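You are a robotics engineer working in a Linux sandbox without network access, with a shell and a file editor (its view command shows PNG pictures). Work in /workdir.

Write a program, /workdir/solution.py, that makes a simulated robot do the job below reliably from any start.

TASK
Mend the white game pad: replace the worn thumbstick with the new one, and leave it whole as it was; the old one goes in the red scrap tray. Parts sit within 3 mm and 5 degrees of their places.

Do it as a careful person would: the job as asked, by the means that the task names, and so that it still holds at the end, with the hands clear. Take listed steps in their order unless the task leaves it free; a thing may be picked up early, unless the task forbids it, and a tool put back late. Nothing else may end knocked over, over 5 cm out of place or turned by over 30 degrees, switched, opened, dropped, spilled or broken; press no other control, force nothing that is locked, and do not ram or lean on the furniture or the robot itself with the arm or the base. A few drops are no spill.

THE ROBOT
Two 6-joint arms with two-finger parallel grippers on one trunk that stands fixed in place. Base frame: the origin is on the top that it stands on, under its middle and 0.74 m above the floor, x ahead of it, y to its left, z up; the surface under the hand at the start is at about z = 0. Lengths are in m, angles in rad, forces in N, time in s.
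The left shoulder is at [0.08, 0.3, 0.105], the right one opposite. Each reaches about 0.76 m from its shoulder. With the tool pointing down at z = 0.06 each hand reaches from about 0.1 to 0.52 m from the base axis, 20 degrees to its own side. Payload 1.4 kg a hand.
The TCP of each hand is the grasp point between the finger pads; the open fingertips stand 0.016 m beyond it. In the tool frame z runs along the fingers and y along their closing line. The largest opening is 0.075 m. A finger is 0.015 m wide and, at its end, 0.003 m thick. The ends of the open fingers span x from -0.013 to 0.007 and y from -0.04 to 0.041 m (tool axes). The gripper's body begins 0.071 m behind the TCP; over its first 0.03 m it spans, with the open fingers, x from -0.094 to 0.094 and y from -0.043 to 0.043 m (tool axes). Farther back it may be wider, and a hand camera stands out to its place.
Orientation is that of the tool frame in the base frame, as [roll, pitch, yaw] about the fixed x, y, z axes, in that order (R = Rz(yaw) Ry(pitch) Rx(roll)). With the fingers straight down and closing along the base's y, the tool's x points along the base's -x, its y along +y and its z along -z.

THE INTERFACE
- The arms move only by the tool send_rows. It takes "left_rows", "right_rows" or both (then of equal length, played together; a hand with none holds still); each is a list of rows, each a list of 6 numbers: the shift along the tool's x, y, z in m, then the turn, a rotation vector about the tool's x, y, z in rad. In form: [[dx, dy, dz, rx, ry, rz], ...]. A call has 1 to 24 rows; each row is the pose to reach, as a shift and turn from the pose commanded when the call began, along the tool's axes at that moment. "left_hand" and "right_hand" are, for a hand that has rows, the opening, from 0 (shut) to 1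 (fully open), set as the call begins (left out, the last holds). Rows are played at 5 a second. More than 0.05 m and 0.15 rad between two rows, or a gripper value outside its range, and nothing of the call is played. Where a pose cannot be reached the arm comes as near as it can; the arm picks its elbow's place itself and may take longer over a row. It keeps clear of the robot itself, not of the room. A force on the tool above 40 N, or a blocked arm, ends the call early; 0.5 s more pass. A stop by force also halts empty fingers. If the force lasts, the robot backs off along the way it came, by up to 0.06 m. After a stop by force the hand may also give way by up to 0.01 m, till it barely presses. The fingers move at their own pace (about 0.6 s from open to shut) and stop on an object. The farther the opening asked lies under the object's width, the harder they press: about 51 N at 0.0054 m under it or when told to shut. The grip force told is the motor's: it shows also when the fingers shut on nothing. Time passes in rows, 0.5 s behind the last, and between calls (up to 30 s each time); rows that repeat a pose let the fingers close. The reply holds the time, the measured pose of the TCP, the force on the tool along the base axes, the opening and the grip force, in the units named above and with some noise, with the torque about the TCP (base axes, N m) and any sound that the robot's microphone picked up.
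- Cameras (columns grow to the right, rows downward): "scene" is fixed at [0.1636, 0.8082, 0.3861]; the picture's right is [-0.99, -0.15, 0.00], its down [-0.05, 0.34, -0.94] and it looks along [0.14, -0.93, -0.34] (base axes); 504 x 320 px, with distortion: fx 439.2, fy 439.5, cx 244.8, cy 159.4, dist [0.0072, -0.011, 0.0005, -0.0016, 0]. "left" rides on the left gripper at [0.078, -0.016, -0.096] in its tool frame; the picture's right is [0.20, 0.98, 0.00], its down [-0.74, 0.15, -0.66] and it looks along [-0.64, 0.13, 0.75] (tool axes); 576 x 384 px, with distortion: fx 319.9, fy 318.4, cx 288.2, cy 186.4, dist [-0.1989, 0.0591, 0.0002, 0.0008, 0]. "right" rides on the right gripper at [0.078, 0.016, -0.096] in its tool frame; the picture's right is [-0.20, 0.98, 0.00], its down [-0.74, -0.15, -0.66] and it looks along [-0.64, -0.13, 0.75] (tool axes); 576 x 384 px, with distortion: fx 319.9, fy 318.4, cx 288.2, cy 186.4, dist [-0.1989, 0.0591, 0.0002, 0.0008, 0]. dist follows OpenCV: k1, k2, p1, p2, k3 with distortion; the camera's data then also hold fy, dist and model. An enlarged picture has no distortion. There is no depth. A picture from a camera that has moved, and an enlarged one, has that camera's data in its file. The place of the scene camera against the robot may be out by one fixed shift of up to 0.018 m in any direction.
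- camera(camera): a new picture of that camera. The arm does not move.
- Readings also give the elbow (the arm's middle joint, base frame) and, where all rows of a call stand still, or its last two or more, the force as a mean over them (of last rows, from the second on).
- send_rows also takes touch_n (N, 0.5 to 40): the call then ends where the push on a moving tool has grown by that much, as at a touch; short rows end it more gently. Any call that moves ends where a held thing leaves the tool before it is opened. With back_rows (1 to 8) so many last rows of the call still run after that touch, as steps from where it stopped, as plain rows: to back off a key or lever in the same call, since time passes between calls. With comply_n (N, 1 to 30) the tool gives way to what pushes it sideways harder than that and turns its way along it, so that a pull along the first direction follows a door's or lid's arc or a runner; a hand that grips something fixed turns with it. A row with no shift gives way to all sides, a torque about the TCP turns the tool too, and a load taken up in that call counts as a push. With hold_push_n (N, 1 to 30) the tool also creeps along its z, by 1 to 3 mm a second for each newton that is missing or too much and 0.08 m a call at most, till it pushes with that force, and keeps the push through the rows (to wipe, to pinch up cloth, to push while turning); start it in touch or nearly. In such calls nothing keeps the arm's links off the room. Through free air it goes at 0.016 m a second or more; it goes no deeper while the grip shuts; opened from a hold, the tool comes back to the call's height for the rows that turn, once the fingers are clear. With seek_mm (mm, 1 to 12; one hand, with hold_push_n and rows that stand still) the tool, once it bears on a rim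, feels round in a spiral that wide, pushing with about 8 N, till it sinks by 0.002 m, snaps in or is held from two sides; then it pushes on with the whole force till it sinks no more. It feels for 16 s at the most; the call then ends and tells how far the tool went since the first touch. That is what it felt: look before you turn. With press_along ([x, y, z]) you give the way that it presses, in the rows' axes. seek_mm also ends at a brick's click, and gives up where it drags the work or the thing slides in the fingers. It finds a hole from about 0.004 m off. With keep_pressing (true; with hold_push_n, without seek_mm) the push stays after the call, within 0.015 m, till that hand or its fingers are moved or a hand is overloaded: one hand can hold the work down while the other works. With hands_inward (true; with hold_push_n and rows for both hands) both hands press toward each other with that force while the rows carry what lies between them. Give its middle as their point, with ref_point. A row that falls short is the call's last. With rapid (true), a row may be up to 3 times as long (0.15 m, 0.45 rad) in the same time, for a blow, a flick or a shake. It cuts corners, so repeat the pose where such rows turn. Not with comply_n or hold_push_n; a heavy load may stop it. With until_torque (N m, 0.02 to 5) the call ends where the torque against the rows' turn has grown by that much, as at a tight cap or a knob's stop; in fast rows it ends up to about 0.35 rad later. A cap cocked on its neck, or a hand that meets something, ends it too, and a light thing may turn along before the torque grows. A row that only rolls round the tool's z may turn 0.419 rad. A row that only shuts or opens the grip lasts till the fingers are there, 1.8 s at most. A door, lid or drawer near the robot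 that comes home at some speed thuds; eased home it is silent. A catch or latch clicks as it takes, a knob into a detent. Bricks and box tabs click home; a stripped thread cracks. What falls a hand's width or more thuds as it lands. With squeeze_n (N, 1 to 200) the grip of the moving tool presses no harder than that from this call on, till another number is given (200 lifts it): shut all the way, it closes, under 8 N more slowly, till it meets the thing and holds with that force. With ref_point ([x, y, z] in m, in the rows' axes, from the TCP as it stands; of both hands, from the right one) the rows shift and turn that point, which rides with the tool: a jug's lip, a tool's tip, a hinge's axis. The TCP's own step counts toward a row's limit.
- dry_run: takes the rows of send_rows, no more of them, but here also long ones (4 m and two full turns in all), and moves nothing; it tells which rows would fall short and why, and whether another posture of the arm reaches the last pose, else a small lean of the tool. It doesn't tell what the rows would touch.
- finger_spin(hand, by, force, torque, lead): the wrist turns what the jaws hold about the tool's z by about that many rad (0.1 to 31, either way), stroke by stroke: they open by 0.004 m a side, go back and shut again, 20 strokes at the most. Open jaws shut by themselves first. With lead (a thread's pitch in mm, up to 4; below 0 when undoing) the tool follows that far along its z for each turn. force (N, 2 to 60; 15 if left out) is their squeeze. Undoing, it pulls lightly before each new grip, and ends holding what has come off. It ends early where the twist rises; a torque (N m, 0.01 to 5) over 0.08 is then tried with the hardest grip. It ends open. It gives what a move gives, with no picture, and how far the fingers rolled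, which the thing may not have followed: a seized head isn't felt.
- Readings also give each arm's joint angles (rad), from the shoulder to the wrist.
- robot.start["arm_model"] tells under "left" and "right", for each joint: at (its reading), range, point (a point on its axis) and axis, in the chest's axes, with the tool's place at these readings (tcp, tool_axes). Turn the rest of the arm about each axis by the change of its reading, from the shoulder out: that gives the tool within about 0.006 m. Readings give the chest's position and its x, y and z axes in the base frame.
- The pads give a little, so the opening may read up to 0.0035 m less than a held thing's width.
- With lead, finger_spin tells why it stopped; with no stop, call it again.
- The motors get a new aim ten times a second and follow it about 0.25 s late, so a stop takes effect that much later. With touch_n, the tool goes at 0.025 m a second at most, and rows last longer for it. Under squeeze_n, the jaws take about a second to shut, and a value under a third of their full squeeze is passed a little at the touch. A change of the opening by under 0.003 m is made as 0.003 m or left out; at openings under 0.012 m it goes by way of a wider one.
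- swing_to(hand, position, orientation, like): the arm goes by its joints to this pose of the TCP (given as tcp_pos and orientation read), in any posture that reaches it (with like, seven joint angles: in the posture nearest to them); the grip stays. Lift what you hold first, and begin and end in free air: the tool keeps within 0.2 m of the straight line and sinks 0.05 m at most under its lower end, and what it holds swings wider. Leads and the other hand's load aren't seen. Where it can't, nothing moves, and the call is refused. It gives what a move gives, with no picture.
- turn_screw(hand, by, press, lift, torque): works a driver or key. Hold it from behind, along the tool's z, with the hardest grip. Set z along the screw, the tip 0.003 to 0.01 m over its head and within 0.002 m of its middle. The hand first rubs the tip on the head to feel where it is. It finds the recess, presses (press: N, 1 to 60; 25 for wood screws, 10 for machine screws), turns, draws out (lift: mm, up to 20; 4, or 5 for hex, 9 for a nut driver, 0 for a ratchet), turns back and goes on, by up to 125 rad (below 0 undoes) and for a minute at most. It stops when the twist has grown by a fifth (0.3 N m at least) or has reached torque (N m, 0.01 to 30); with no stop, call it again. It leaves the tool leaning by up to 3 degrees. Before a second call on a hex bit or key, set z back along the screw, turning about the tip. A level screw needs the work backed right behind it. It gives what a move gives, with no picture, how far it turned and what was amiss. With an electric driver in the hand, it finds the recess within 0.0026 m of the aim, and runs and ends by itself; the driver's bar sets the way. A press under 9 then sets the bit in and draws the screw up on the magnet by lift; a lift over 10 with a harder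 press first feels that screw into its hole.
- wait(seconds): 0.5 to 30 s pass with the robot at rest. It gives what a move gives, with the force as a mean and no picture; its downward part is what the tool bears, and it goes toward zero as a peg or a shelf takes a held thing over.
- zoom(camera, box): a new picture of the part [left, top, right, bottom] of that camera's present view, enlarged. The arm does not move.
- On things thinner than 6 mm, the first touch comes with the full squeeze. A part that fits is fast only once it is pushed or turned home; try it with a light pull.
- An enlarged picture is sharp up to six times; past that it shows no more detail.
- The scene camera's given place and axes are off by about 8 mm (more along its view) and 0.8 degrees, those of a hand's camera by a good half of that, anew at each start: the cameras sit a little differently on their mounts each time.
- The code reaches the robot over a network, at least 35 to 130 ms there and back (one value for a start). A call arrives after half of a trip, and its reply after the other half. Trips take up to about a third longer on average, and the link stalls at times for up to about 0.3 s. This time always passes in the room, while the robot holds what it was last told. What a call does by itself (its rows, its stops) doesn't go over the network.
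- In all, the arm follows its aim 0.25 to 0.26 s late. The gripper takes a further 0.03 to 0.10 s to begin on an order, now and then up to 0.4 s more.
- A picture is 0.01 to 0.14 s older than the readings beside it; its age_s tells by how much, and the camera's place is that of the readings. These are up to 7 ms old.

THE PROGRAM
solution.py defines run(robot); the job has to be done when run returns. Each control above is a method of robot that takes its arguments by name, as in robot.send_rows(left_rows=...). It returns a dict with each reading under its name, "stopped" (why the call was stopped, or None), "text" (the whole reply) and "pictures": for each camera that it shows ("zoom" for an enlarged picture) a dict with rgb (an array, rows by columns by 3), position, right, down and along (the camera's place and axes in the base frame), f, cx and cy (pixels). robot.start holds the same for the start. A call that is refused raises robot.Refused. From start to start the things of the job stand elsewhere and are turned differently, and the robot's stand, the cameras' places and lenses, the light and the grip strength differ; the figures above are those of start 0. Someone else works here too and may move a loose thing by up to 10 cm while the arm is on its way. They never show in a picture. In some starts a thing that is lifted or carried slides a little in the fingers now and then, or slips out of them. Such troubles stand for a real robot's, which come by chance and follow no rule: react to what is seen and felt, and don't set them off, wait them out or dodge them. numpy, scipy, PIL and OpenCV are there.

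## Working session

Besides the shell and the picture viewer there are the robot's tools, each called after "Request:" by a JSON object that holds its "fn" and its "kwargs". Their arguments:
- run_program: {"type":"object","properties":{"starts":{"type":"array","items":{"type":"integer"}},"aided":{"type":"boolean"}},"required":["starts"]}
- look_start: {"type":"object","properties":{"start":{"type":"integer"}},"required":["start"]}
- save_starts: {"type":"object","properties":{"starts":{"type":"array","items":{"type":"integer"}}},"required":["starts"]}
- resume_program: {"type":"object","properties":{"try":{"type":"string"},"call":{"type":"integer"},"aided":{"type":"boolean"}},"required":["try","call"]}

Start 0 reads:
time: 0.0
left_tcp_pos: [0.4008, 0.2927, 0.1152]
left_orientation: [-3.122, 0.003, -3.133]
left_contact_force: [-0.4, -0.8, 0.3]
left_torque: [0.03, 0.0, 0.0]
left_grip_width: 0.0749
left_gripper_force: 0.0
left_joint angles: [0.01, 0.436, 0.0, 1.33, 1.372, 1.552, 0.017]
left_elbow: [0.1919, 0.299, 0.3439]
right_tcp_pos: [0.3992, -0.2934, 0.1224]
right_orientation: [3.126, -0.009, 3.131]
right_contact_force: [-0.7, -0.7, 0.5]
right_torque: [0.05, -0.03, -0.05]
right_grip_width: 0.0749
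right_gripper_force: 0.0
right_joint angles: [0.01, 0.445, 0.0, 1.292, 1.414, 1.555, 0.021]
right_elbow: [0.194, -0.2993, 0.3432]
chest position: [-0.0, -0.0, 0.1049]
chest axes: [[1.0, 0.0, 0.0], [0.0, 1.0, 0.0], [0.0, 0.0, 1.0]]
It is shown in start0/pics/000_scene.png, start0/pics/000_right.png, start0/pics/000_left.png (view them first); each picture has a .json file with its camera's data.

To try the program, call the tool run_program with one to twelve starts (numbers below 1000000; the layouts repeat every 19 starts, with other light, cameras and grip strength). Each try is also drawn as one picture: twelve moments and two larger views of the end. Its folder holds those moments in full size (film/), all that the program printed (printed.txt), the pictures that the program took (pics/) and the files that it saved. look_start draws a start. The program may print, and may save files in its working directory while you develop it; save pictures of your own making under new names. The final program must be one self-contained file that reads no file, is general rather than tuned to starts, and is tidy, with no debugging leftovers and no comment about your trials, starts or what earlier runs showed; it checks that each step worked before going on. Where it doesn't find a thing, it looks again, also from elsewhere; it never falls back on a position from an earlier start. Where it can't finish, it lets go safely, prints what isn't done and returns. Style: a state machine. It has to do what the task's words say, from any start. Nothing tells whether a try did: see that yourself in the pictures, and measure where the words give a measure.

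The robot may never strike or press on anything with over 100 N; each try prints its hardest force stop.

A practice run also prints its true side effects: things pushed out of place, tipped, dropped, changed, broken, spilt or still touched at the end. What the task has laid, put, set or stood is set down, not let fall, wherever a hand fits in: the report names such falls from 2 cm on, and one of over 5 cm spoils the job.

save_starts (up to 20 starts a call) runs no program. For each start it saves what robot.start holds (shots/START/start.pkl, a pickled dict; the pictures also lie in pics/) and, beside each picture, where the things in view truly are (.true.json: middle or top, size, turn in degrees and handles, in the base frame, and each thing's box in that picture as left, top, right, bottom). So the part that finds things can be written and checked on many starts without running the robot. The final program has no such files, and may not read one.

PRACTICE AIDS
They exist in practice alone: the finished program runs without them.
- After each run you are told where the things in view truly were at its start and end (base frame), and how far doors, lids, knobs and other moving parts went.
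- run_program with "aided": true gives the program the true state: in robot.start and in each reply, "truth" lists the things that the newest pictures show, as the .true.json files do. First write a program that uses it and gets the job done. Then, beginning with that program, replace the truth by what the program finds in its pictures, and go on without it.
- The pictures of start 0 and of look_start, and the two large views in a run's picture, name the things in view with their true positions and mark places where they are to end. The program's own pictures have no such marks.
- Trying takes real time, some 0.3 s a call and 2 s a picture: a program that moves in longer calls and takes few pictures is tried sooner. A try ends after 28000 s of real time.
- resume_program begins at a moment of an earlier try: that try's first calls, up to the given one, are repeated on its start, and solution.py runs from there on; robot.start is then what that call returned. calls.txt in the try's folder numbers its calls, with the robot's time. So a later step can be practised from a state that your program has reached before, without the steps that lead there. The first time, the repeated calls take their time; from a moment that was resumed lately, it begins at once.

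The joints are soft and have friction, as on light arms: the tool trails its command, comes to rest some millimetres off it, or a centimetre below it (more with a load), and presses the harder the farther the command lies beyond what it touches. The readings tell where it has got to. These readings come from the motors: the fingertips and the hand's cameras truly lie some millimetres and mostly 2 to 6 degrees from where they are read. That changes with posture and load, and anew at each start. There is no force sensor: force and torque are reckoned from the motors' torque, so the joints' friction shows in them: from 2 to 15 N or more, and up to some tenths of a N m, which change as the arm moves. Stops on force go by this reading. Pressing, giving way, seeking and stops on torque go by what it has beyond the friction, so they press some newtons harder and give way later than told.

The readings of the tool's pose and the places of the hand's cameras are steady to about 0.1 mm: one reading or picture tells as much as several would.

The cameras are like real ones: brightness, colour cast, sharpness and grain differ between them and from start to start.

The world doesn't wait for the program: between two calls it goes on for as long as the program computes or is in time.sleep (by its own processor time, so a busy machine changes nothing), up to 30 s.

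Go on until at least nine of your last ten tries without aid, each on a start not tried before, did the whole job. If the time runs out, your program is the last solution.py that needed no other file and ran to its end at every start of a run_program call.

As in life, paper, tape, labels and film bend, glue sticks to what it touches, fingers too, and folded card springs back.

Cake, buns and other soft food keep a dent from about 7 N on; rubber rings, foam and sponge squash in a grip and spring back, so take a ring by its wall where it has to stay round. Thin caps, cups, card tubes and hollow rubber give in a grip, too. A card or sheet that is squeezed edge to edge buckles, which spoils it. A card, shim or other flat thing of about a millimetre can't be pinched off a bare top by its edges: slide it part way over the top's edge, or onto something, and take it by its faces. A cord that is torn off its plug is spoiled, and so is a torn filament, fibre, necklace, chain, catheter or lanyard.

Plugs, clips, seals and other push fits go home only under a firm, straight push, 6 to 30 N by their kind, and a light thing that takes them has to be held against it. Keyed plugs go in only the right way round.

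```bash
cd /workdir; ls -laR . | head -50; cat start0/pics/*.json; nproc; free -g; python3 -V; pip list 2>/dev/null
```

```text
.:
total 16
drwxr-xr-x  4 agent agent 4096 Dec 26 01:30 .
drwxr-xr-x 22 root  root  4096 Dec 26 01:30 ..
drwxr-xr-x  2 agent agent 4096 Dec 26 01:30 pics
drwxr-xr-x  3 agent agent 4096 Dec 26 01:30 start0

./pics:
total 8
drwxr-xr-x 2 agent agent 4096 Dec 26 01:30 .
drwxr-xr-x 4 agent agent 4096 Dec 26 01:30 ..

./start0:
total 12
drwxr-xr-x 3 agent agent 4096 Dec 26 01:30 .
drwxr-xr-x 4 agent agent 4096 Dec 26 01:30 ..
drwxr-xr-x 2 agent agent 4096 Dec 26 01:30 pics

./start0/pics:
total 880
drwxr-xr-x 2 agent agent   4096 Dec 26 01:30 .
drwxr-xr-x 3 agent agent   4096 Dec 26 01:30 ..
-rw-r--r-- 1 agent agent    276 Jan  1  1970 000_left.json
-rw-r--r-- 1 agent agent 349370 Jan  1  1970 000_left.png
-rw-r--r-- 1 agent agent    275 Jan  1  1970 000_right.json
-rw-r--r-- 1 agent agent 285449 Jan  1  1970 000_right.png
-rw-r--r-- 1 agent agent    277 Jan  1  1970 000_scene.json
-rw-r--r-- 1 agent agent 239400 Jan  1  1970 000_scene.png
{"position": [0.3213, 0.2779, 0.211], "right": [-0.2112, 0.9773, -0.0194], "down": [0.7337, 0.1716, 0.6575], "along": [0.6459, 0.1247, -0.7532], "f": 319.9, "cx": 288.2, "cy": 186.4, "fy": 318.4, "dist": [-0.1989, 0.0591, 0.0002, 0.0008, 0], "model": "radial", "age_s": 0.114}{"position": [0.3213, -0.2774, 0.22], "right": [0.2129, 0.977, 0.0138], "down": [0.7416, -0.1708, 0.6488], "along": [0.6362, -0.1279, -0.7609], "f": 319.9, "cx": 288.2, "cy": 186.4, "fy": 318.4, "dist": [-0.1989, 0.0591, 0.0002, 0.0008, 0], "model": "radial", "age_s": 0.115}{"position": [0.1636, 0.8082, 0.3861], "right": [-0.9882, -0.1532, 0.0], "down": [-0.0524, 0.3382, -0.9396], "along": [0.1439, -0.9285, -0.3422], "f": 439.2, "cx": 244.8, "cy":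 159.4, "fy": 439.5, "dist": [0.0072, -0.011, 0.0005, -0.0016, 0], "model": "radial", "age_s": 0.103}2
               total        used        free      shared  buff/cache   available
Mem:               3           0           3           0           0           3
Swap:              0           0           0
Python 3.13.15
```

View /workdir/start0/pics/000_scene.png

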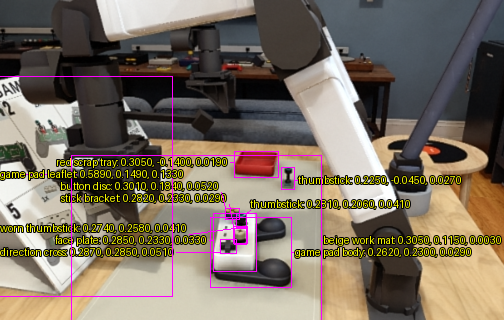

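View /workdir/start0/pics/000_right.png

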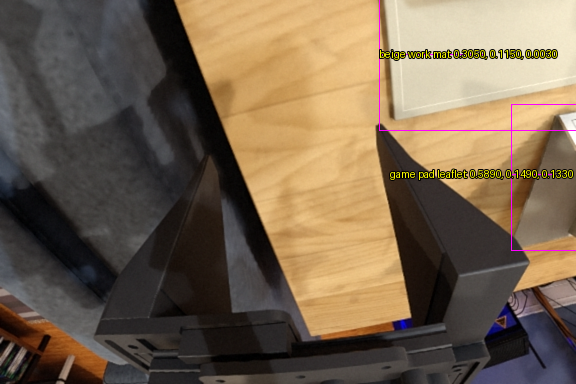

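View /workdir/start0/pics/000_left.png

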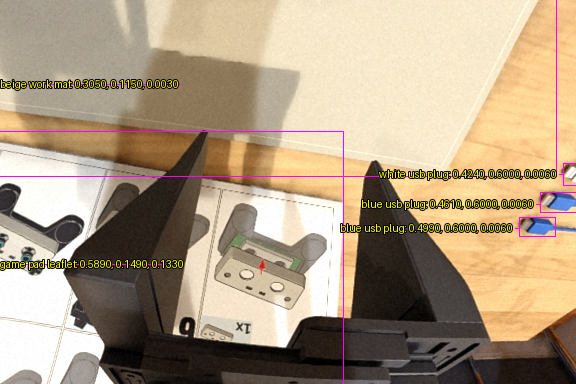

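Request:
{"fn": "save_starts", "kwargs": {"starts": [0,1,2,3,4,5,6,7,8,9,10,11,12,13,14,15,16,17,18]}}

```text
shots/0: start.pkl, pics/000_scene.true.json, pics/000_right.true.json, pics/000_left.true.json
shots/1: start.pkl, pics/000_scene.true.json, pics/000_right.true.json, pics/000_left.true.json
shots/2: start.pkl, pics/000_scene.true.json, pics/000_right.true.json, pics/000_left.true.json
shots/3: start.pkl, pics/000_scene.true.json, pics/000_right.true.json, pics/000_left.true.json
shots/4: start.pkl, pics/000_scene.true.json, pics/000_right.true.json, pics/000_left.true.json
shots/5: start.pkl, pics/000_scene.true.json, pics/000_right.true.json, pics/000_left.true.json
shots/6: start.pkl, pics/000_scene.true.json, pics/000_right.true.json, pics/000_left.true.json
shots/7: start.pkl, pics/000_scene.true.json, pics/000_right.true.json, pics/000_left.true.json
shots/8: start.pkl, pics/000_scene.true.json, pics/000_right.true.json, pics/000_left.true.json
shots/9: start.pkl, pics/000_scene.true.json, pics/000_right.true.json, pics/000_left.true.json
shots/10: start.pkl, pics/000_scene.true.json, pics/000_right.true.json, pics/000_left.true.json
shots/11: start.pkl, pics/000_scene.true.json, pics/000_right.true.json, pics/000_left.true.json
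shots/12: start.pkl, pics/000_scene.true.json, pics/000_right.true.json, pics/000_left.true.json
shots/13: start.pkl, pics/000_scene.true.json, pics/000_right.true.json, pics/000_left.true.json
shots/14: start.pkl, pics/000_scene.true.json, pics/000_right.true.json, pics/000_left.true.json
shots/15: start.pkl, pics/000_scene.true.json, pics/000_right.true.json, pics/000_left.true.json
shots/16: start.pkl, pics/000_scene.true.json, pics/000_right.true.json, pics/000_left.true.json
shots/17: start.pkl, pics/000_scene.true.json, pics/000_right.true.json, pics/000_left.true.json
shots/18: start.pkl, pics/000_scene.true.json, pics/000_right.true.json, pics/000_left.true.json
```

Request:
{"fn": "look_start", "kwargs": {"start": 1}}

```text
time: 0.0
left_tcp_pos: [0.3985, 0.2915, 0.1157]
left_orientation: [-3.121, -0.002, -3.137]
left_contact_force: [0.4, 0.1, 0.6]
left_torque: [0.03, -0.04, -0.01]
left_grip_width: 0.075
left_gripper_force: 0.1
left_joint angles: [0.012, 0.435, 0.0, 1.333, 1.377, 1.55, 0.017]
left_elbow: [0.1909, 0.2979, 0.3451]
right_tcp_pos: [0.3986, -0.2928, 0.1226]
right_orientation: [3.121, -0.01, 3.131]
right_contact_force: [-0.5, 0.4, 0.7]
right_torque: [0.0, 0.0, -0.02]
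right_grip_width: 0.075
right_gripper_force: 0.1
right_joint angles: [0.009, 0.445, 0.0, 1.288, 1.417, 1.55, 0.019]
right_elbow: [0.194, -0.2989, 0.3429]
chest position: [-0.0001, -0.0, 0.105]
chest axes: [[1.0, 0.0, 0.0], [0.0, 1.0, 0.0], [0.0, 0.0, 1.0]]
pictures: runs/002_start1/pics/000_scene.png, runs/002_start1/pics/000_right.png, runs/002_start1/pics/000_left.png
```

```bash
cd /workdir; ls -R shots/0; cat shots/0/pics/000_scene.true.json; echo; cat shots/0/pics/000_left.true.json; echo; python3 -c "
import pickle
s=pickle.load(open('shots/0/start.pkl','rb'))
for k,v in s.items():
    if k!='pictures': print(k,':',v)
for k,v in s['pictures'].items():
    print(k,{a:(b if a!='rgb' else b.shape) for a,b in v.items()})
"; python3 -c "import cv2,scipy,numpy,PIL; print(cv2.__version__,scipy.__version__,numpy.__version__,PIL.__version__)"; python3 -c "import matplotlib" ; python3 -c "import torch"; python3 -c "import sklearn"; which gcc
```

```text
shots/0:
pics
start.pkl

shots/0/pics:
000_left.json
000_left.png
000_left.true.json
000_right.json
000_right.png
000_right.true.json
000_scene.json
000_scene.png
000_scene.true.json
{"time_s": 0.0, "things": [{"name": "game pad body", "centre": [0.262, 0.23, 0.029], "size": [0.162, 0.115, 0.046], "yaw": -82.0, "tilt": 0, "foot_top_z": [0.006, 0.052], "box": [210, 217, 291, 287]}, {"name": "thumbstick", "centre": [0.225, -0.045, 0.027], "size": [0.024, 0.024, 0.042], "yaw": -90.0, "tilt": 0, "foot_top_z": [0.006, 0.048], "box": [281, 167, 294, 189]}, {"name": "thumbstick", "centre": [0.281, 0.206, 0.041], "size": [0.024, 0.024, 0.042], "yaw": -82.0, "tilt": 0, "foot_top_z": [0.02, 0.062], "box": [236, 213, 246, 227]}, {"name": "stick bracket", "centre": [0.282, 0.233, 0.029], "size": [0.084, 0.044, 0.008], "yaw": -82.0, "tilt":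 0, "foot_top_z": [0.025, 0.033], "box": [233, 226, 247, 243]}, {"name": "face plate", "centre": [0.285, 0.233, 0.033], "size": [0.132, 0.058, 0.026], "yaw": -82.0, "tilt": 0, "foot_top_z": [0.02, 0.046], "box": [213, 213, 256, 271]}, {"name": "direction cross", "centre": [0.287, 0.285, 0.051], "size": [0.023, 0.023, 0.01], "yaw": -82.0, "tilt": 0, "foot_top_z": [0.046, 0.056], "box": [220, 239, 236, 253]}, {"name": "button disc", "centre": [0.301, 0.184, 0.052], "size": [0.024, 0.024, 0.011], "yaw": -82.0, "tilt": 0, "foot_top_z": [0.046, 0.057], "box": [225, 208, 239, 219]}, {"name": "worn thumbstick", "centre": [0.274, 0.258, 0.041], "size": [0.024, 0.024, 0.042], "yaw": -82.0, "tilt": 0, "foot_top_z": [0.02, 0.062], "box": [234, 228, 246, 244]}, {"name": "red scrap tray", "centre": [0.305, -0.14, 0.019], "size": [0.1, 0.09, 0.026], "yaw": -90.0, "tilt": 0, "foot_top_z": [0.006, 0.032], "box": [234, 151, 278, 177]}, {"name": "beige work mat", "centre": [0.305, 0.115, 0.003], "size": [0.66, 0.3, 0.006], "yaw": -90.0, "tilt": 0, "foot_top_z": [0.0, 0.006], "box": [71, 155, 321, 326]}, {"name": "game pad leaflet", "centre": [0.589, 0.149, 0.133], "size": [0.42, 0.193, 0.265], "yaw": -93.0, "tilt": 0, "foot_top_z": [0.0, 0.265], "box": [-19, 76, 172, 296]}, {"name": "white usb plug", "centre": [0.424, 0.6, 0.006], "size": [0.017, 0.011, 0.048], "yaw": 180.0, "tilt": 90, "foot_top_z": [0.0, 0.011]}, {"name": "blue usb plug", "centre": [0.461, 0.6, 0.006], "size": [0.017, 0.011, 0.048], "yaw": -180.0, "tilt": 90, "foot_top_z": [0.0, 0.011]}, {"name": "blue usb plug", "centre": [0.499, 0.6, 0.006], "size": [0.017, 0.011, 0.048], "yaw": 180.0, "tilt": 90, "foot_top_z": [0.0, 0.011]}]}
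{"time_s": 0.0, "things": [{"name": "game pad body", "centre": [0.262, 0.23, 0.029], "size": [0.162, 0.115, 0.046], "yaw": -82.0, "tilt": 0, "foot_top_z": [0.006, 0.052]}, {"name": "thumbstick", "centre": [0.225, -0.045, 0.027], "size": [0.024, 0.024, 0.042], "yaw": -90.0, "tilt": 0, "foot_top_z": [0.006, 0.048]}, {"name": "thumbstick", "centre": [0.281, 0.206, 0.041], "size": [0.024, 0.024, 0.042], "yaw": -82.0, "tilt": 0, "foot_top_z": [0.02, 0.062]}, {"name": "stick bracket", "centre": [0.282, 0.233, 0.029], "size": [0.084, 0.044, 0.008], "yaw": -82.0, "tilt": 0, "foot_top_z": [0.025, 0.033]}, {"name": "face plate", "centre": [0.285, 0.233, 0.033], "size": [0.132, 0.058, 0.026], "yaw": -82.0, "tilt": 0, "foot_top_z": [0.02, 0.046]}, {"name": "direction cross", "centre": [0.287, 0.285, 0.051], "size": [0.023, 0.023, 0.01], "yaw": -82.0, "tilt": 0, "foot_top_z": [0.046, 0.056]}, {"name": "button disc", "centre": [0.301, 0.184, 0.052], "size": [0.024, 0.024, 0.011], "yaw": -82.0, "tilt": 0, "foot_top_z": [0.046, 0.057]}, {"name": "worn thumbstick", "centre": [0.274, 0.258, 0.041], "size": [0.024, 0.024, 0.042], "yaw": -82.0, "tilt": 0, "foot_top_z": [0.02, 0.062]}, {"name": "red scrap tray", "centre": [0.305, -0.14, 0.019], "size": [0.1, 0.09, 0.026], "yaw": -90.0, "tilt": 0, "foot_top_z": [0.006, 0.032]}, {"name": "beige work mat", "centre": [0.305, 0.115, 0.003], "size": [0.66, 0.3, 0.006], "yaw": -90.0, "tilt": 0, "foot_top_z": [0.0, 0.006], "box": [-14, -13, 556, 176]}, {"name": "game pad leaflet", "centre": [0.589, 0.149, 0.133], "size": [0.42, 0.193, 0.265], "yaw": -93.0, "tilt": 0, "foot_top_z": [0.0, 0.265], "box": [-13, 131, 343, 402]}, {"name": "white usb plug", "centre": [0.424, 0.6, 0.006], "size": [0.017, 0.011, 0.048], "yaw": 180.0, "tilt": 90, "foot_top_z":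 [0.0, 0.011], "box": [563, 163, 592, 185]}, {"name": "blue usb plug", "centre": [0.461, 0.6, 0.006], "size": [0.017, 0.011, 0.048], "yaw": -180.0, "tilt": 90, "foot_top_z": [0.0, 0.011], "box": [540, 192, 578, 212]}, {"name": "blue usb plug", "centre": [0.499, 0.6, 0.006], "size": [0.017, 0.011, 0.048], "yaw": 180.0, "tilt": 90, "foot_top_z": [0.0, 0.011], "box": [519, 217, 555, 236]}]}
stopped : None
text : time: 0.0
left_tcp_pos: [0.4008, 0.2927, 0.1152]
left_orientation: [-3.122, 0.003, -3.133]
left_contact_force: [-0.4, -0.8, 0.3]
left_torque: [0.03, 0.0, 0.0]
left_grip_width: 0.0749
left_gripper_force: 0.0
left_joint angles: [0.01, 0.436, 0.0, 1.33, 1.372, 1.552, 0.017]
left_elbow: [0.1919, 0.299, 0.3439]
right_tcp_pos: [0.3992, -0.2934, 0.1224]
right_orientation: [3.126, -0.009, 3.131]
right_contact_force: [-0.7, -0.7, 0.5]
right_torque: [0.05, -0.03, -0.05]
right_grip_width: 0.0749
right_gripper_force: 0.0
right_joint angles: [0.01, 0.445, 0.0, 1.292, 1.414, 1.555, 0.021]
right_elbow: [0.194, -0.2993, 0.3432]
chest position: [-0.0, -0.0, 0.1049]
chest axes: [[1.0, 0.0, 0.0], [0.0, 1.0, 0.0], [0.0, 0.0, 1.0]]
time : 0.0
left_tcp_pos : [0.4008, 0.2927, 0.1152]
left_orientation : [-3.122, 0.003, -3.133]
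left_contact_force : [-0.4, -0.8, 0.3]
left_torque : [0.03, 0.0, 0.0]
left_grip_width : 0.0749
left_gripper_force : 0.0
left_joint angles : [0.01, 0.436, 0.0, 1.33, 1.372, 1.552, 0.017]
left_elbow : [0.1919, 0.299, 0.3439]
right_tcp_pos : [0.3992, -0.2934, 0.1224]
right_orientation : [3.126, -0.009, 3.131]
right_contact_force : [-0.7, -0.7, 0.5]
right_torque : [0.05, -0.03, -0.05]
right_grip_width : 0.0749
right_gripper_force : 0.0
right_joint angles : [0.01, 0.445, 0.0, 1.292, 1.414, 1.555, 0.021]
right_elbow : [0.194, -0.2993, 0.3432]
chest position : [-0.0, -0.0, 0.1049]
chest axes : [[1.0, 0.0, 0.0], [0.0, 1.0, 0.0], [0.0, 0.0, 1.0]]
arm_model : {'left': {'at': [0.00977, 0.43633, 0.0, 1.32959, 1.37113, 1.5516, 0.0178], 'range': [[-2.58309, 3.01942], [-1.53589, 2.05949], [0.0, 0.0], [0.03491, 3.05433], [-1.53589, 1.53589], [0.03491, 3.10669], [-2.05949, 2.05949]], 'point': [[0.06, 0.3, -0.0409], [0.08, 0.2998, 0.0], [0.08, 0.2998, 0.0], [0.1916, 0.2987, 0.2393], [0.4435, 0.2962, 0.2507], [0.4834, 0.2959, 0.1769], [0.444, 0.2956, 0.1414]], 'axis': [[0.0, 0.0, -1.0], [0.0097, 1.0, 0.0], [0.0, 0.0, 0.0], [0.0097, 1.0, 0.0], [0.0097, 1.0, 0.0], [0.9999, -0.0097, 0.0046], [-0.0044, 0.0192, 0.9998]], 'slides': [False, False, False, False, False, False, False], 'tcp': [0.4006, 0.2927, 0.0102], 'tool_axes': [[-1.0, -0.008, -0.0042], [-0.008, 0.9998, -0.0193], [0.0044, -0.0192, -0.9998]]}, 'right': {'at': [0.0096, 0.44506, 0.0, 1.29137, 1.41337, 1.55579, 0.02007], 'range': [[-2.58309, 3.01942], [-1.53589, 2.05949], [0.0, 0.0], [0.03491, 3.05433], [-1.53589, 1.53589], [0.03491, 3.10669], [-2.05949, 2.05949]], 'point': [[0.06, -0.3, -0.0409], [0.08, -0.2998, 0.0], [0.08, -0.2998, 0.0], [0.1937, -0.2987, 0.2383], [0.4452, -0.2963, 0.2571], [0.4841, -0.2959, 0.1828], [0.4443, -0.2958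, 0.1478]], 'axis': [[0.0, 0.0, 1.0], [-0.0096, 1.0, 0.0], [0.0, 0.0, 0.0], [-0.0096, 1.0, 0.0], [-0.0096, 1.0, 0.0], [-0.9999, -0.0096, 0.0082], [-0.0084, 0.015, -0.9999]], 'slides': [False, False, False, False, False, False, False], 'tcp': [0.3992, -0.2933, 0.0172], 'tool_axes': [[-0.9999, 0.0104, 0.0085], [0.0106, 0.9998, 0.0149], [-0.0084, 0.015, -0.9999]]}}
scene {'position': array([0.1636, 0.8082, 0.3861]), 'right': array([-0.9882, -0.1532,  0.    ]), 'down': array([-0.0524,  0.3382, -0.9396]), 'along': array([ 0.1439, -0.9285, -0.3422]), 'f': 439.2, 'cx': 244.8, 'cy': 159.4, 'fy': 439.5, 'dist': array([ 0.0072, -0.011 ,  0.0005, -0.0016,  0.    ]), 'model': 'radial', 'age_s': 0.103, 'rgb': (320, 504, 3)}
right {'position': array([ 0.3213, -0.2774,  0.22  ]), 'right': array([0.2129, 0.977 , 0.0138]), 'down': array([ 0.7416, -0.1708,  0.6488]), 'along': array([ 0.6362, -0.1279, -0.7609]), 'f': 319.9, 'cx': 288.2, 'cy': 186.4, 'fy': 318.4, 'dist': array([-0.1989,  0.0591,  0.0002,  0.0008,  0.    ]), 'model': 'radial', 'age_s': 0.115, 'rgb': (384, 576, 3)}
left {'position': array([0.3213, 0.2779, 0.211 ]), 'right': array([-0.2112,  0.9773, -0.0194]), 'down': array([0.7337, 0.1716, 0.6575]), 'along': array([ 0.6459,  0.1247, -0.7532]), 'f': 319.9, 'cx': 288.2, 'cy': 186.4, 'fy': 318.4, 'dist': array([-0.1989,  0.0591,  0.0002,  0.0008,  0.    ]), 'model': 'radial', 'age_s': 0.114, 'rgb': (384, 576, 3)}
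4.12.0 1.16.1 2.3.5 12.3.0Traceback (most recent call last):
  File "<string>", line 1, in <module>
    import matplotlib
ModuleNotFoundError: No module named 'matplotlib'
Traceback (most recent call last):
  File "<string>", line 1, in <module>
    import torch
ModuleNotFoundError: No module named 'torch'
Traceback (most recent call last):
  File "<string>", line 1, in <module>
    import sklearn
ModuleNotFoundError: No module named 'sklearn'
which: no gcc in (/usr/local/sbin:/usr/local/bin:/usr/sbin:/usr/bin:/sbin:/bin)
```

```bash
cd /workdir; mkdir -p dev; python3 -c "
from PIL import Image
ims=[Image.open(f'shots/{i}/pics/000_scene.png') for i in range(19)]
for k,sub in enumerate([ims[:9],ims[9:]]):
    W=Image.new('RGB',(504*3,320*((len(sub)+2)//3)))
    for i,m in enumerate(sub): W.paste(m,(504*(i%3),320*(i//3)))
    W.save(f'dev/scenes{k}.png')
"
```

```text
(no output)
```

View /workdir/dev/scenes0.png

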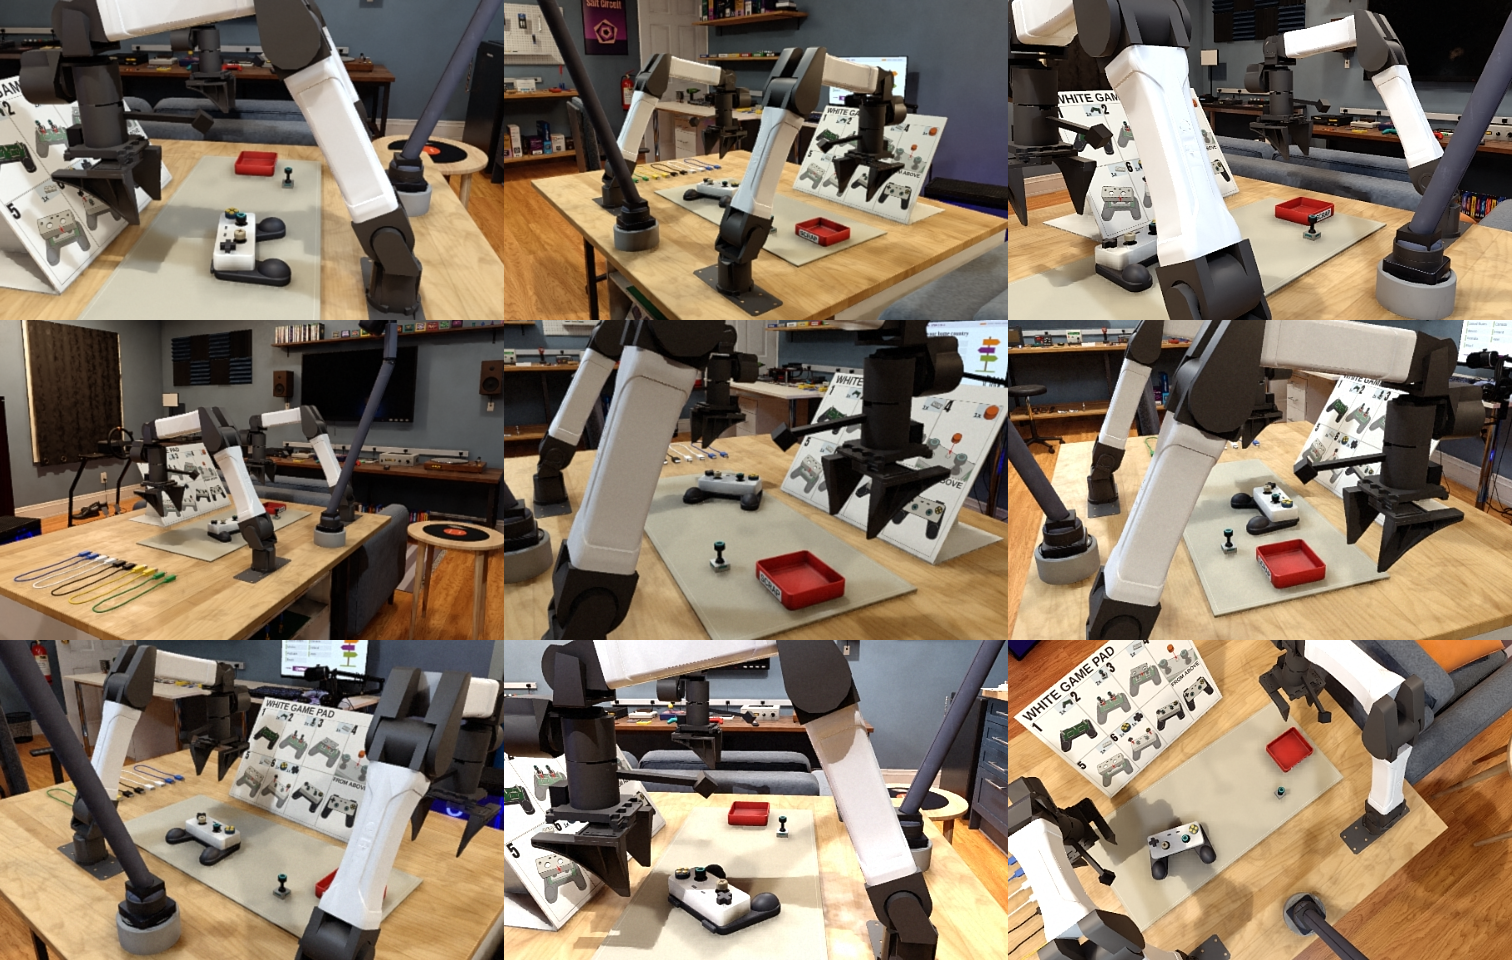

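View /workdir/dev/scenes1.png

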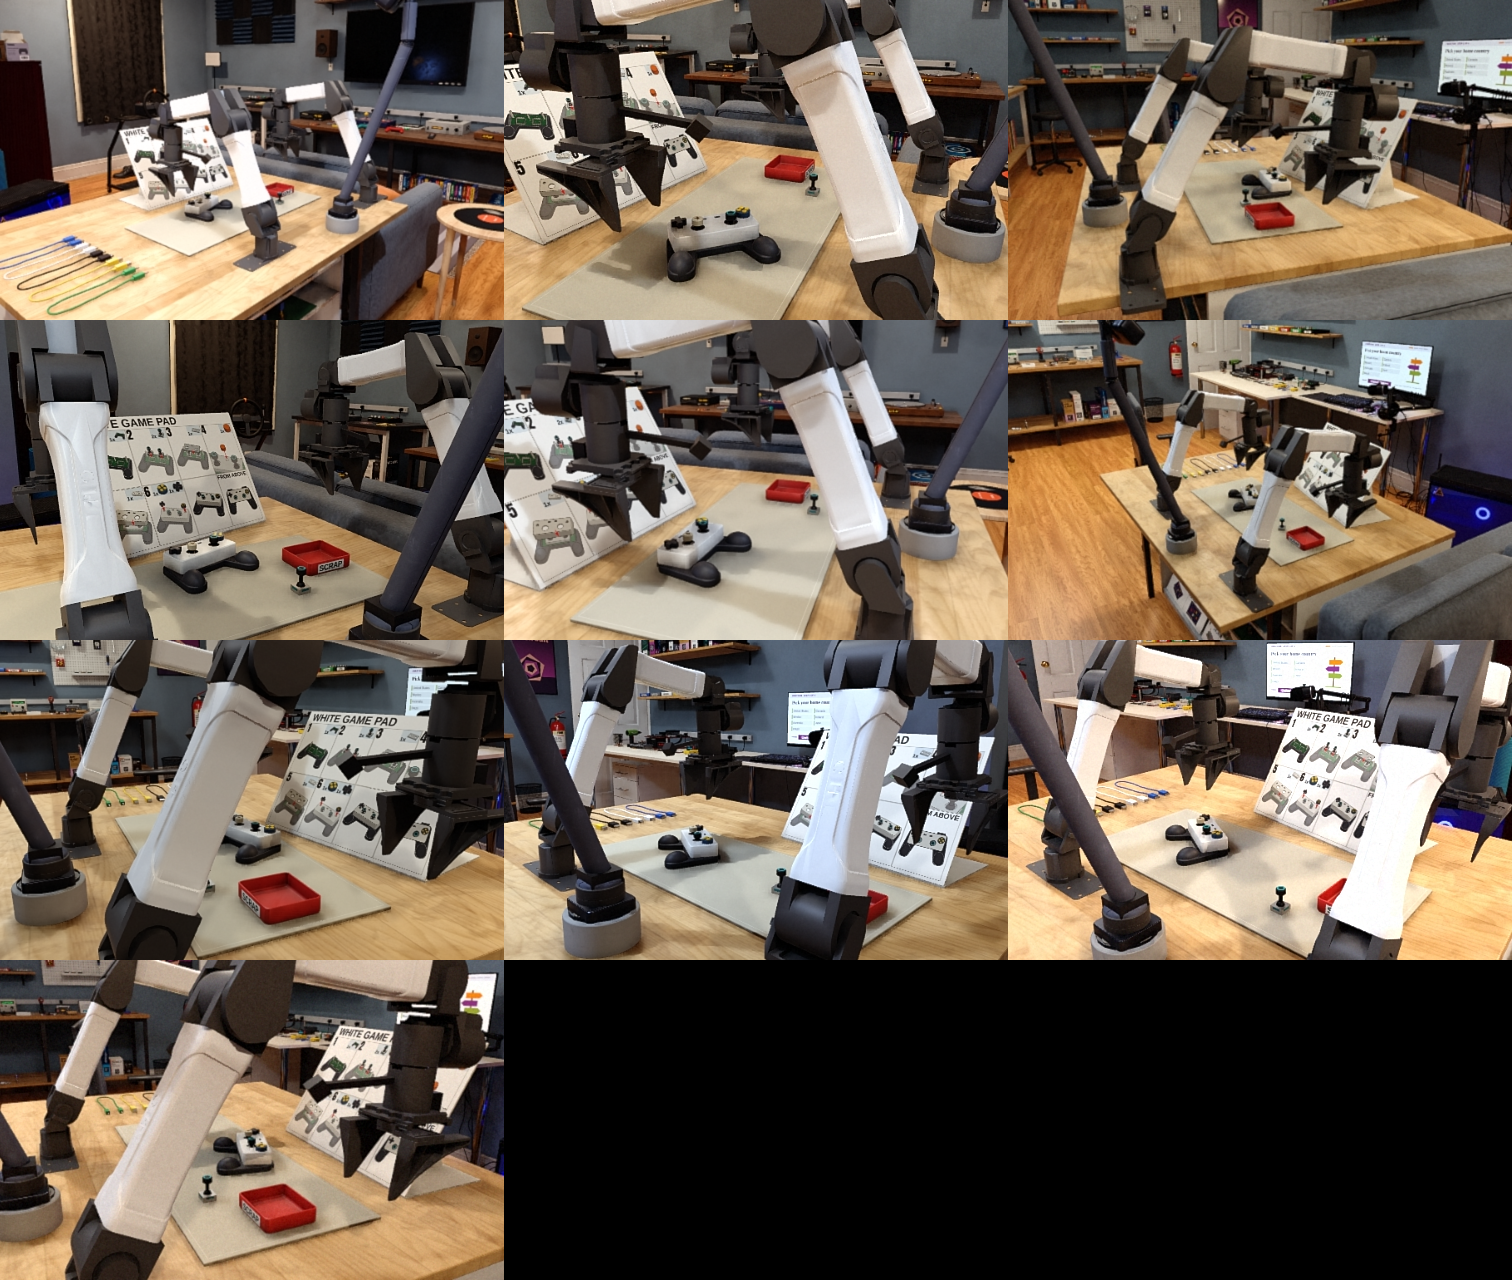

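```bash
cd /workdir; python3 -c "
import json,pickle,numpy as np
for i in range(19):
    t=json.load(open(f'shots/{i}/pics/000_scene.true.json'))['things']
    s=pickle.load(open(f'shots/{i}/start.pkl','rb'))
    print(i,' | '.join(f\"{x['name'][:9]} {x['centre'][0]:.3f},{x['centre'][1]:.3f} {x['yaw']:.0f}\" for x in t if x['name'] in('game pad body','thumbstick','worn thumbstick','red scrap tray','beige work mat','game pad leaflet','face plate')))
print()
for i in range(19):
    s=pickle.load(open(f'shots/{i}/start.pkl','rb'))
    p=s['pictures']
    print(i,s['left_tcp_pos'],s['right_tcp_pos'],p['scene']['position'],p['scene']['f'],p['left']['f'],p['left']['cx'],p['left']['cy'],p['left']['dist'],p['left']['rgb'].shape,p['right']['f'], s['arm_model']['left']['point'][0])
"
```

```text
0 game pad  0.262,0.230 -82 | thumbstic 0.225,-0.045 -90 | thumbstic 0.281,0.206 -82 | face plat 0.285,0.233 -82 | worn thum 0.274,0.258 -82 | red scrap 0.305,-0.140 -90 | beige wor 0.305,0.115 -90 | game pad  0.589,0.149 -93Traceback (most recent call last):
  File "<string>", line 6, in <module>
    print(i,' | '.join(f"{x['name'][:9]} {x['centre'][0]:.3f},{x['centre'][1]:.3f} {x['yaw']:.0f}" for x in t if x['name'] in('game pad body','thumbstick','worn thumbstick','red scrap tray','beige work mat','game pad leaflet','face plate')))
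            ~~~~~~~~~~^^^^^^^^^^^^^^^^^^^^^^^^^^^^^^^^^^^^^^^^^^^^^^^^^^^^^^^^^^^^^^^^^^^^^^^^^^^^^^^^^^^^^^^^^^^^^^^^^^^^^^^^^^^^^^^^^^^^^^^^^^^^^^^^^^^^^^^^^^^^^^^^^^^^^^^^^^^^^^^^^^^^^^^^^^^^^^^^^^^^^^^^^^^^^^^^^^^^^^^^^^^^^^^^^^^^^^^^^^
  File "<string>", line 6, in <genexpr>
    print(i,' | '.join(f"{x['name'][:9]} {x['centre'][0]:.3f},{x['centre'][1]:.3f} {x['yaw']:.0f}" for x in t if x['name'] in('game pad body','thumbstick','worn thumbstick','red scrap tray','beige work mat','game pad leaflet','face plate')))
                                          ~^^^^^^^^^^
KeyError: 'centre'
```

```bash
cd /workdir; cat shots/1/pics/000_scene.true.json; echo; python3 -c "
import json,pickle,numpy as np
for i in range(19):
    t=json.load(open(f'shots/{i}/pics/000_scene.true.json'))['things']
    s=pickle.load(open(f'shots/{i}/start.pkl','rb'))
    print(i,' | '.join(f\"{x['name'][:9]} {x['centre'][0]:.3f},{x['centre'][1]:.3f} {x['yaw']:.0f}\" for x in t if 'centre' in x and x['name'] in('game pad body','thumbstick','worn thumbstick','red scrap tray','beige work mat','game pad leaflet','face plate')))
print()
for i in range(19):
    s=pickle.load(open(f'shots/{i}/start.pkl','rb'))
    p=s['pictures']
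    print(i,s['left_tcp_pos'],s['right_tcp_pos'],p['scene']['position'],p['scene']['f'],p['left']['f'],p['left']['cx'],p['left']['cy'],p['left']['dist'],p['left']['rgb'].shape,p['right']['f'], s['arm_model']['left']['point'][0])
"
```

```text
{"time_s": 0.0, "things": [{"name": "game pad body", "centre": [0.312, 0.154, 0.029], "size": [0.162, 0.115, 0.046], "yaw": -68.0, "tilt": 0, "foot_top_z": [0.006, 0.052], "box": [179, 189, 228, 209]}, {"name": "thumbstick", "centre": [0.275, -0.145, 0.027], "size": [0.024, 0.024, 0.042], "yaw": -90.0, "tilt": 0, "foot_top_z": [0.006, 0.048], "box": [265, 215, 273, 234]}, {"name": "thumbstick", "centre": [0.336, 0.136, 0.041], "size": [0.024, 0.024, 0.042], "yaw": -68.0, "tilt": 0, "foot_top_z": [0.02, 0.062], "box": [218, 181, 224, 188]}, {"name": "face plate", "centre": [0.333, 0.162, 0.033], "size": [0.132, 0.058, 0.026], "yaw": -68.0, "tilt": 0, "foot_top_z": [0.02, 0.046], "box": [192, 181, 236, 199]}, {"name": "direction cross", "centre": [0.322, 0.213, 0.051], "size": [0.023, 0.023, 0.01], "yaw": -68.0, "tilt": 0, "foot_top_z": [0.046, 0.056], "box": [199, 178, 206, 183]}, {"name": "button disc", "centre": [0.36, 0.119, 0.052], "size": [0.024, 0.024, 0.011], "yaw": -68.0, "tilt": 0, "foot_top_z": [0.046, 0.057], "box": [227, 182, 235, 188]}, {"name": "worn thumbstick", "centre": [0.317, 0.184, 0.041], "size": [0.024, 0.024, 0.042], "yaw": -68.0, "tilt": 0, "foot_top_z": [0.02, 0.062], "box": [203, 179, 209, 185]}, {"name": "red scrap tray", "top": [0.355, -0.24, 0.01], "size": [0.086, 0.076], "yaw": -90.0}, {"name": "red scrap tray", "centre": [0.355, -0.24, 0.019], "size": [0.1, 0.09, 0.026], "yaw": -90.0, "tilt": 0, "foot_top_z": [0.006, 0.032], "box": [290, 217, 346, 247]}, {"name": "black video plug", "centre": [0.399, 0.5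, 0.006], "size": [0.02, 0.012, 0.048], "yaw": 180.0, "tilt": 90, "foot_top_z": [0.0, 0.012], "box": [175, 170, 184, 175]}, {"name": "black video plug", "centre": [0.361, 0.5, 0.006], "size": [0.02, 0.012, 0.048], "yaw": -180.0, "tilt": 90, "foot_top_z": [0.0, 0.012], "box": [166, 172, 175, 177]}, {"name": "white usb plug", "centre": [0.436, 0.5, 0.006], "size": [0.017, 0.011, 0.048], "yaw": -180.0, "tilt": 90, "foot_top_z": [0.0, 0.011], "box": [184, 169, 192, 174]}, {"name": "yellow network plug", "centre": [0.324, 0.498, 0.007], "size": [0.015, 0.013, 0.052], "yaw": 180.0, "tilt": 90, "foot_top_z": [0.0, 0.013], "box": [157, 173, 166, 179]}, {"name": "white usb plug", "centre": [0.474, 0.5, 0.006], "size": [0.017, 0.011, 0.048], "yaw": 180.0, "tilt": 90, "foot_top_z": [0.0, 0.011], "box": [193, 168, 202, 172]}, {"name": "yellow network plug", "centre": [0.286, 0.498, 0.007], "size": [0.015, 0.013, 0.052], "yaw": -180.0, "tilt": 90, "foot_top_z": [0.0, 0.013], "box": [147, 174, 157, 180]}, {"name": "blue usb plug", "centre": [0.511, 0.5, 0.006], "size": [0.017, 0.011, 0.048], "yaw": -180.0, "tilt": 90, "foot_top_z": [0.0, 0.011], "box": [201, 166, 210, 171]}]}
0 game pad  0.262,0.230 -82 | thumbstic 0.225,-0.045 -90 | thumbstic 0.281,0.206 -82 | face plat 0.285,0.233 -82 | worn thum 0.274,0.258 -82 | red scrap 0.305,-0.140 -90 | beige wor 0.305,0.115 -90 | game pad  0.589,0.149 -93
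1 game pad  0.312,0.154 -68 | thumbstic 0.275,-0.145 -90 | thumbstic 0.336,0.136 -68 | face plat 0.333,0.162 -68 | worn thum 0.317,0.184 -68 | red scrap 0.355,-0.240 -90
2 game pad  0.354,0.169 -81 | thumbstic 0.225,-0.095 -90 | thumbstic 0.373,0.146 -81 | face plat 0.376,0.172 -81 | worn thum 0.365,0.197 -81 | red scrap 0.305,-0.190 -90 | beige wor 0.305,0.065 -90 | game pad  0.619,-0.033 -83
3 game pad  0.301,0.108 -103 | thumbstic 0.275,-0.145 -90 | thumbstic 0.311,0.079 -103 | face plat 0.323,0.103 -103 | worn thum 0.322,0.130 -103 | red scrap 0.355,-0.240 -90
4 game pad  0.404,0.133 -43 | thumbstic 0.275,-0.145 -90 | thumbstic 0.433,0.127 -43 | face plat 0.419,0.150 -43 | worn thum 0.395,0.162 -43 | red scrap 0.355,-0.240 -90
5 game pad  0.387,0.072 -92 | thumbstic 0.275,-0.045 -90 | thumbstic 0.402,0.046 -92 | face plat 0.410,0.072 -92 | worn thum 0.403,0.098 -92 | red scrap 0.355,-0.140 -90 | beige wor 0.355,0.115 -90 | game pad  0.683,0.144 -87
6 game pad  0.256,0.154 -94 | thumbstic 0.225,-0.095 -90 | thumbstic 0.270,0.127 -94 | face plat 0.279,0.152 -94 | worn thum 0.274,0.179 -94 | red scrap 0.305,-0.190 -90 | game pad  0.592,0.118 -93 | beige wor 0.305,0.065 -90
7 game pad  0.312,0.186 -42 | thumbstic 0.225,-0.095 -90 | thumbstic 0.342,0.180 -42 | face plat 0.327,0.203 -42 | worn thum 0.303,0.215 -42 | red scrap 0.305,-0.190 -90 | beige wor 0.305,0.065 -90 | game pad  0.606,0.052 -95
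8 game pad  0.313,0.152 -109 | thumbstic 0.275,-0.145 -90 | thumbstic 0.320,0.123 -109 | face plat 0.335,0.145 -109 | worn thum 0.336,0.172 -109 | red scrap 0.355,-0.240 -90
9 game pad  0.405,0.182 -75 | thumbstic 0.275,-0.045 -90 | thumbstic 0.427,0.161 -75 | face plat 0.427,0.188 -75 | worn thum 0.414,0.211 -75 | red scrap 0.355,-0.140 -90 | beige wor 0.355,0.115 -90 | game pad  0.668,0.087 -91
10 game pad  0.342,0.184 -136 | thumbstic 0.275,-0.095 -90 | thumbstic 0.335,0.155 -136 | face plat 0.358,0.168 -136 | worn thum 0.372,0.191 -136 | red scrap 0.355,-0.190 -90 | beige wor 0.355,0.065 -90
11 game pad  0.426,0.082 -94 | thumbstic 0.334,-0.024 -94 | thumbstic 0.439,0.054 -94 | face plat 0.448,0.080 -94 | worn thum 0.443,0.106 -94 | red scrap 0.355,-0.140 -90 | beige wor 0.355,0.115 -90 | game pad  0.665,0.093 -79
12 game pad  0.369,0.054 -74 | thumbstic 0.225,-0.045 -90 | thumbstic 0.391,0.034 -74 | face plat 0.390,0.060 -74 | worn thum 0.377,0.084 -74 | red scrap 0.305,-0.140 -90 | beige wor 0.305,0.115 -90 | game pad  0.631,0.018 -77
13 game pad  0.356,0.183 -93 | thumbstic 0.225,-0.095 -90 | thumbstic 0.370,0.156 -93 | face plat 0.378,0.182 -93 | worn thum 0.373,0.208 -93 | red scrap 0.305,-0.190 -90 | game pad  0.615,0.127 -97 | beige wor 0.305,0.065 -90
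14 game pad  0.341,0.176 -110 | thumbstic 0.337,-0.082 136 | face plat 0.362,0.168 -110 | worn thum 0.364,0.195 -110 | red scrap 0.355,-0.190 -90 | beige wor 0.355,0.065 -90
15 game pad  0.356,0.108 -76 | thumbstic 0.225,-0.045 -90 | thumbstic 0.377,0.087 -76 | face plat 0.377,0.114 -76 | worn thum 0.364,0.137 -76 | red scrap 0.305,-0.140 -90 | beige wor 0.305,0.115 -90 | game pad  0.618,0.059 -77
16 game pad  0.296,0.197 -118 | thumbstic 0.286,-0.074 -169 | thumbstic 0.298,0.167 -118 | face plat 0.316,0.187 -118 | worn thum 0.322,0.213 -118 | red scrap 0.305,-0.190 -90 | beige wor 0.305,0.065 -90
17 game pad  0.305,0.192 -119 | thumbstic 0.225,-0.095 -90 | thumbstic 0.306,0.162 -119 | face plat 0.325,0.181 -119 | worn thum 0.331,0.207 -119 | red scrap 0.305,-0.190 -90 | beige wor 0.305,0.065 -90
18 game pad  0.406,0.095 -109 | thumbstic 0.275,-0.045 -90 | thumbstic 0.413,0.065 -109 | face plat 0.428,0.088 -109 | worn thum 0.430,0.115 -109 | red scrap 0.355,-0.140 -90 | beige wor 0.355,0.115 -90

0 [0.4008, 0.2927, 0.1152] [0.3992, -0.2934, 0.1224] [0.1636 0.8082 0.3861] 439.2 319.9 288.2 186.4 [-0.1989  0.0591  0.0002  0.0008  0.    ] (384, 576, 3) 319.9 [0.06, 0.3, -0.0409]
1 [0.3985, 0.2915, 0.1157] [0.3986, -0.2928, 0.1226] [-0.3581 -0.9113  0.4099] 439.2 319.9 288.2 186.4 [-0.1989  0.0591  0.0002  0.0008  0.    ] (384, 576, 3) 319.9 [0.06, 0.3, -0.0409]
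2 [0.4007, 0.2931, 0.1152] [0.3996, -0.2933, 0.1222] [-0.1976  0.5691  0.3054] 439.2 319.9 288.2 186.4 [-0.1989  0.0591  0.0002  0.0008  0.    ] (384, 576, 3) 319.9 [0.06, 0.3, -0.0409]
3 [0.3987, 0.293, 0.1161] [0.4011, -0.2935, 0.1228] [-0.5357  1.2467  0.4452] 439.2 319.9 288.2 186.4 [-0.1989  0.0591  0.0002  0.0008  0.    ] (384, 576, 3) 319.9 [0.06, 0.3, -0.0409]
4 [0.3991, 0.2922, 0.1067] [0.3981, -0.293, 0.1261] [ 0.0468 -0.7083  0.3505] 439.2 319.9 288.2 186.4 [-0.1989  0.0591  0.0002  0.0008  0.    ] (384, 576, 3) 319.9 [0.06, 0.3, -0.0409]
5 [0.4001, 0.2923, 0.1155] [0.3995, -0.2922, 0.1224] [ 0.0923 -0.7372  0.4275] 439.2 319.9 288.2 186.4 [-0.1989  0.0591  0.0002  0.0008  0.    ] (384, 576, 3) 319.9 [0.06, 0.3, -0.0409]
6 [0.3992, 0.2922, 0.1099] [0.4008, -0.2925, 0.1222] [-0.2986 -0.5148  0.4952] 439.2 319.9 288.2 186.4 [-0.1989  0.0591  0.0002  0.0008  0.    ] (384, 576, 3) 319.9 [0.06, 0.3, -0.0409]
7 [0.3993, 0.2921, 0.1159] [0.4005, -0.2928, 0.1228] [0.2057 0.7624 0.375 ] 439.2 319.9 288.2 186.4 [-0.1989  0.0591  0.0002  0.0008  0.    ] (384, 576, 3) 319.9 [0.06, 0.3, -0.0409]
8 [0.3988, 0.2932, 0.1163] [0.4004, -0.2912, 0.1225] [0.1297 0.0688 0.9484] 358.5 319.9 288.2 186.4 [-0.1989  0.0591  0.0002  0.0008  0.    ] (384, 576, 3) 319.9 [0.06, 0.3, -0.0409]
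9 [0.3991, 0.2931, 0.1154] [0.3995, -0.2926, 0.1227] [-0.6167  1.1562  0.5147] 439.2 319.9 288.2 186.4 [-0.1989  0.0591  0.0002  0.0008  0.    ] (384, 576, 3) 319.9 [0.06, 0.3, -0.0409]
10 [0.4003, 0.2917, 0.1158] [0.399, -0.2921, 0.1223] [0.0722 0.7115 0.3614] 439.2 319.9 288.2 186.4 [-0.1989  0.0591  0.0002  0.0008  0.    ] (384, 576, 3) 319.9 [0.06, 0.3, -0.0409]
11 [0.3987, 0.2925, 0.1094] [0.3992, -0.2922, 0.122] [ 0.0431 -1.0301  0.394 ] 439.2 319.9 288.2 186.4 [-0.1989  0.0591  0.0002  0.0008  0.    ] (384, 576, 3) 319.9 [0.06, 0.3, -0.0409]
12 [0.3988, 0.2924, 0.1128] [0.3988, -0.2932, 0.1228] [-0.3131  0.3863  0.3458] 439.2 319.9 288.2 186.4 [-0.1989  0.0591  0.0002  0.0008  0.    ] (384, 576, 3) 319.9 [0.06, 0.3, -0.0409]
13 [0.4002, 0.2932, 0.115] [0.4002, -0.293, 0.1226] [0.0786 0.7778 0.3468] 439.2 319.9 288.2 186.4 [-0.1989  0.0591  0.0002  0.0008  0.    ] (384, 576, 3) 319.9 [0.06, 0.3, -0.0409]
14 [0.3995, 0.2917, 0.1169] [0.3996, -0.2919, 0.1233] [-0.4484 -1.1732  0.7547] 439.2 319.9 288.2 186.4 [-0.1989  0.0591  0.0002  0.0008  0.    ] (384, 576, 3) 319.9 [0.06, 0.3, -0.0409]
15 [0.3995, 0.2921, 0.1148] [0.4005, -0.2918, 0.1222] [ 0.0122 -0.6747  0.3186] 439.2 319.9 288.2 186.4 [-0.1989  0.0591  0.0002  0.0008  0.    ] (384, 576, 3) 319.9 [0.06, 0.3, -0.0409]
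16 [0.3991, 0.2923, 0.1215] [0.3968, -0.2918, 0.1268] [-0.2532 -0.5268  0.3199] 439.2 319.9 288.2 186.4 [-0.1989  0.0591  0.0002  0.0008  0.    ] (384, 576, 3) 319.9 [0.06, 0.3, -0.0409]
17 [0.4005, 0.2924, 0.1139] [0.4009, -0.2926, 0.1223] [-0.2813 -0.4582  0.4325] 439.2 319.9 288.2 186.4 [-0.1989  0.0591  0.0002  0.0008  0.    ] (384, 576, 3) 319.9 [0.06, 0.3, -0.0409]
18 [0.3994, 0.2921, 0.1061] [0.3994, -0.2929, 0.1239] [ 0.0413 -0.6752  0.3567] 439.2 319.9 288.2 186.4 [-0.1989  0.0591  0.0002  0.0008  0.    ] (384, 576, 3) 319.9 [0.06, 0.3, -0.0409]
```

```bash
cd /workdir; cat > solution.py <<'EOF'
import numpy as np
def run(robot):
    r=robot.zoom(camera='scene', box=[0,0,225,150]); print(r['text']); print({k:v for k,v in r['pictures']['zoom'].items() if k!='rgb'}, r['pictures']['zoom']['rgb'].shape)
    robot.zoom(camera='scene', box=[20,10,120,90])
    robot.zoom(camera='scene', box=[100,0,210,70])
    robot.zoom(camera='scene', box=[60,70,170,150])
    robot.zoom(camera='scene', box=[130,30,225,110])
    robot.zoom(camera='scene', box=[130,170,220,245])
    robot.zoom(camera='scene', box=[240,80,320,165])
    r=robot.camera(camera='left'); print(r['text'])
    r=robot.send_rows(left_rows=[[0,0,-0.02,0,0,0],[0,0,-0.04,0,0,0]]); print(r['text']); print(r.keys(), r['pictures'].keys())
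    print(dir(robot))
    r=robot.dry_run(left_rows=[[0,0,-0.02,0,0,0],[0,0,-0.4,0,0,0]]); print(r['text']); print(r.keys())
EOF
```

```text
(no output)
```

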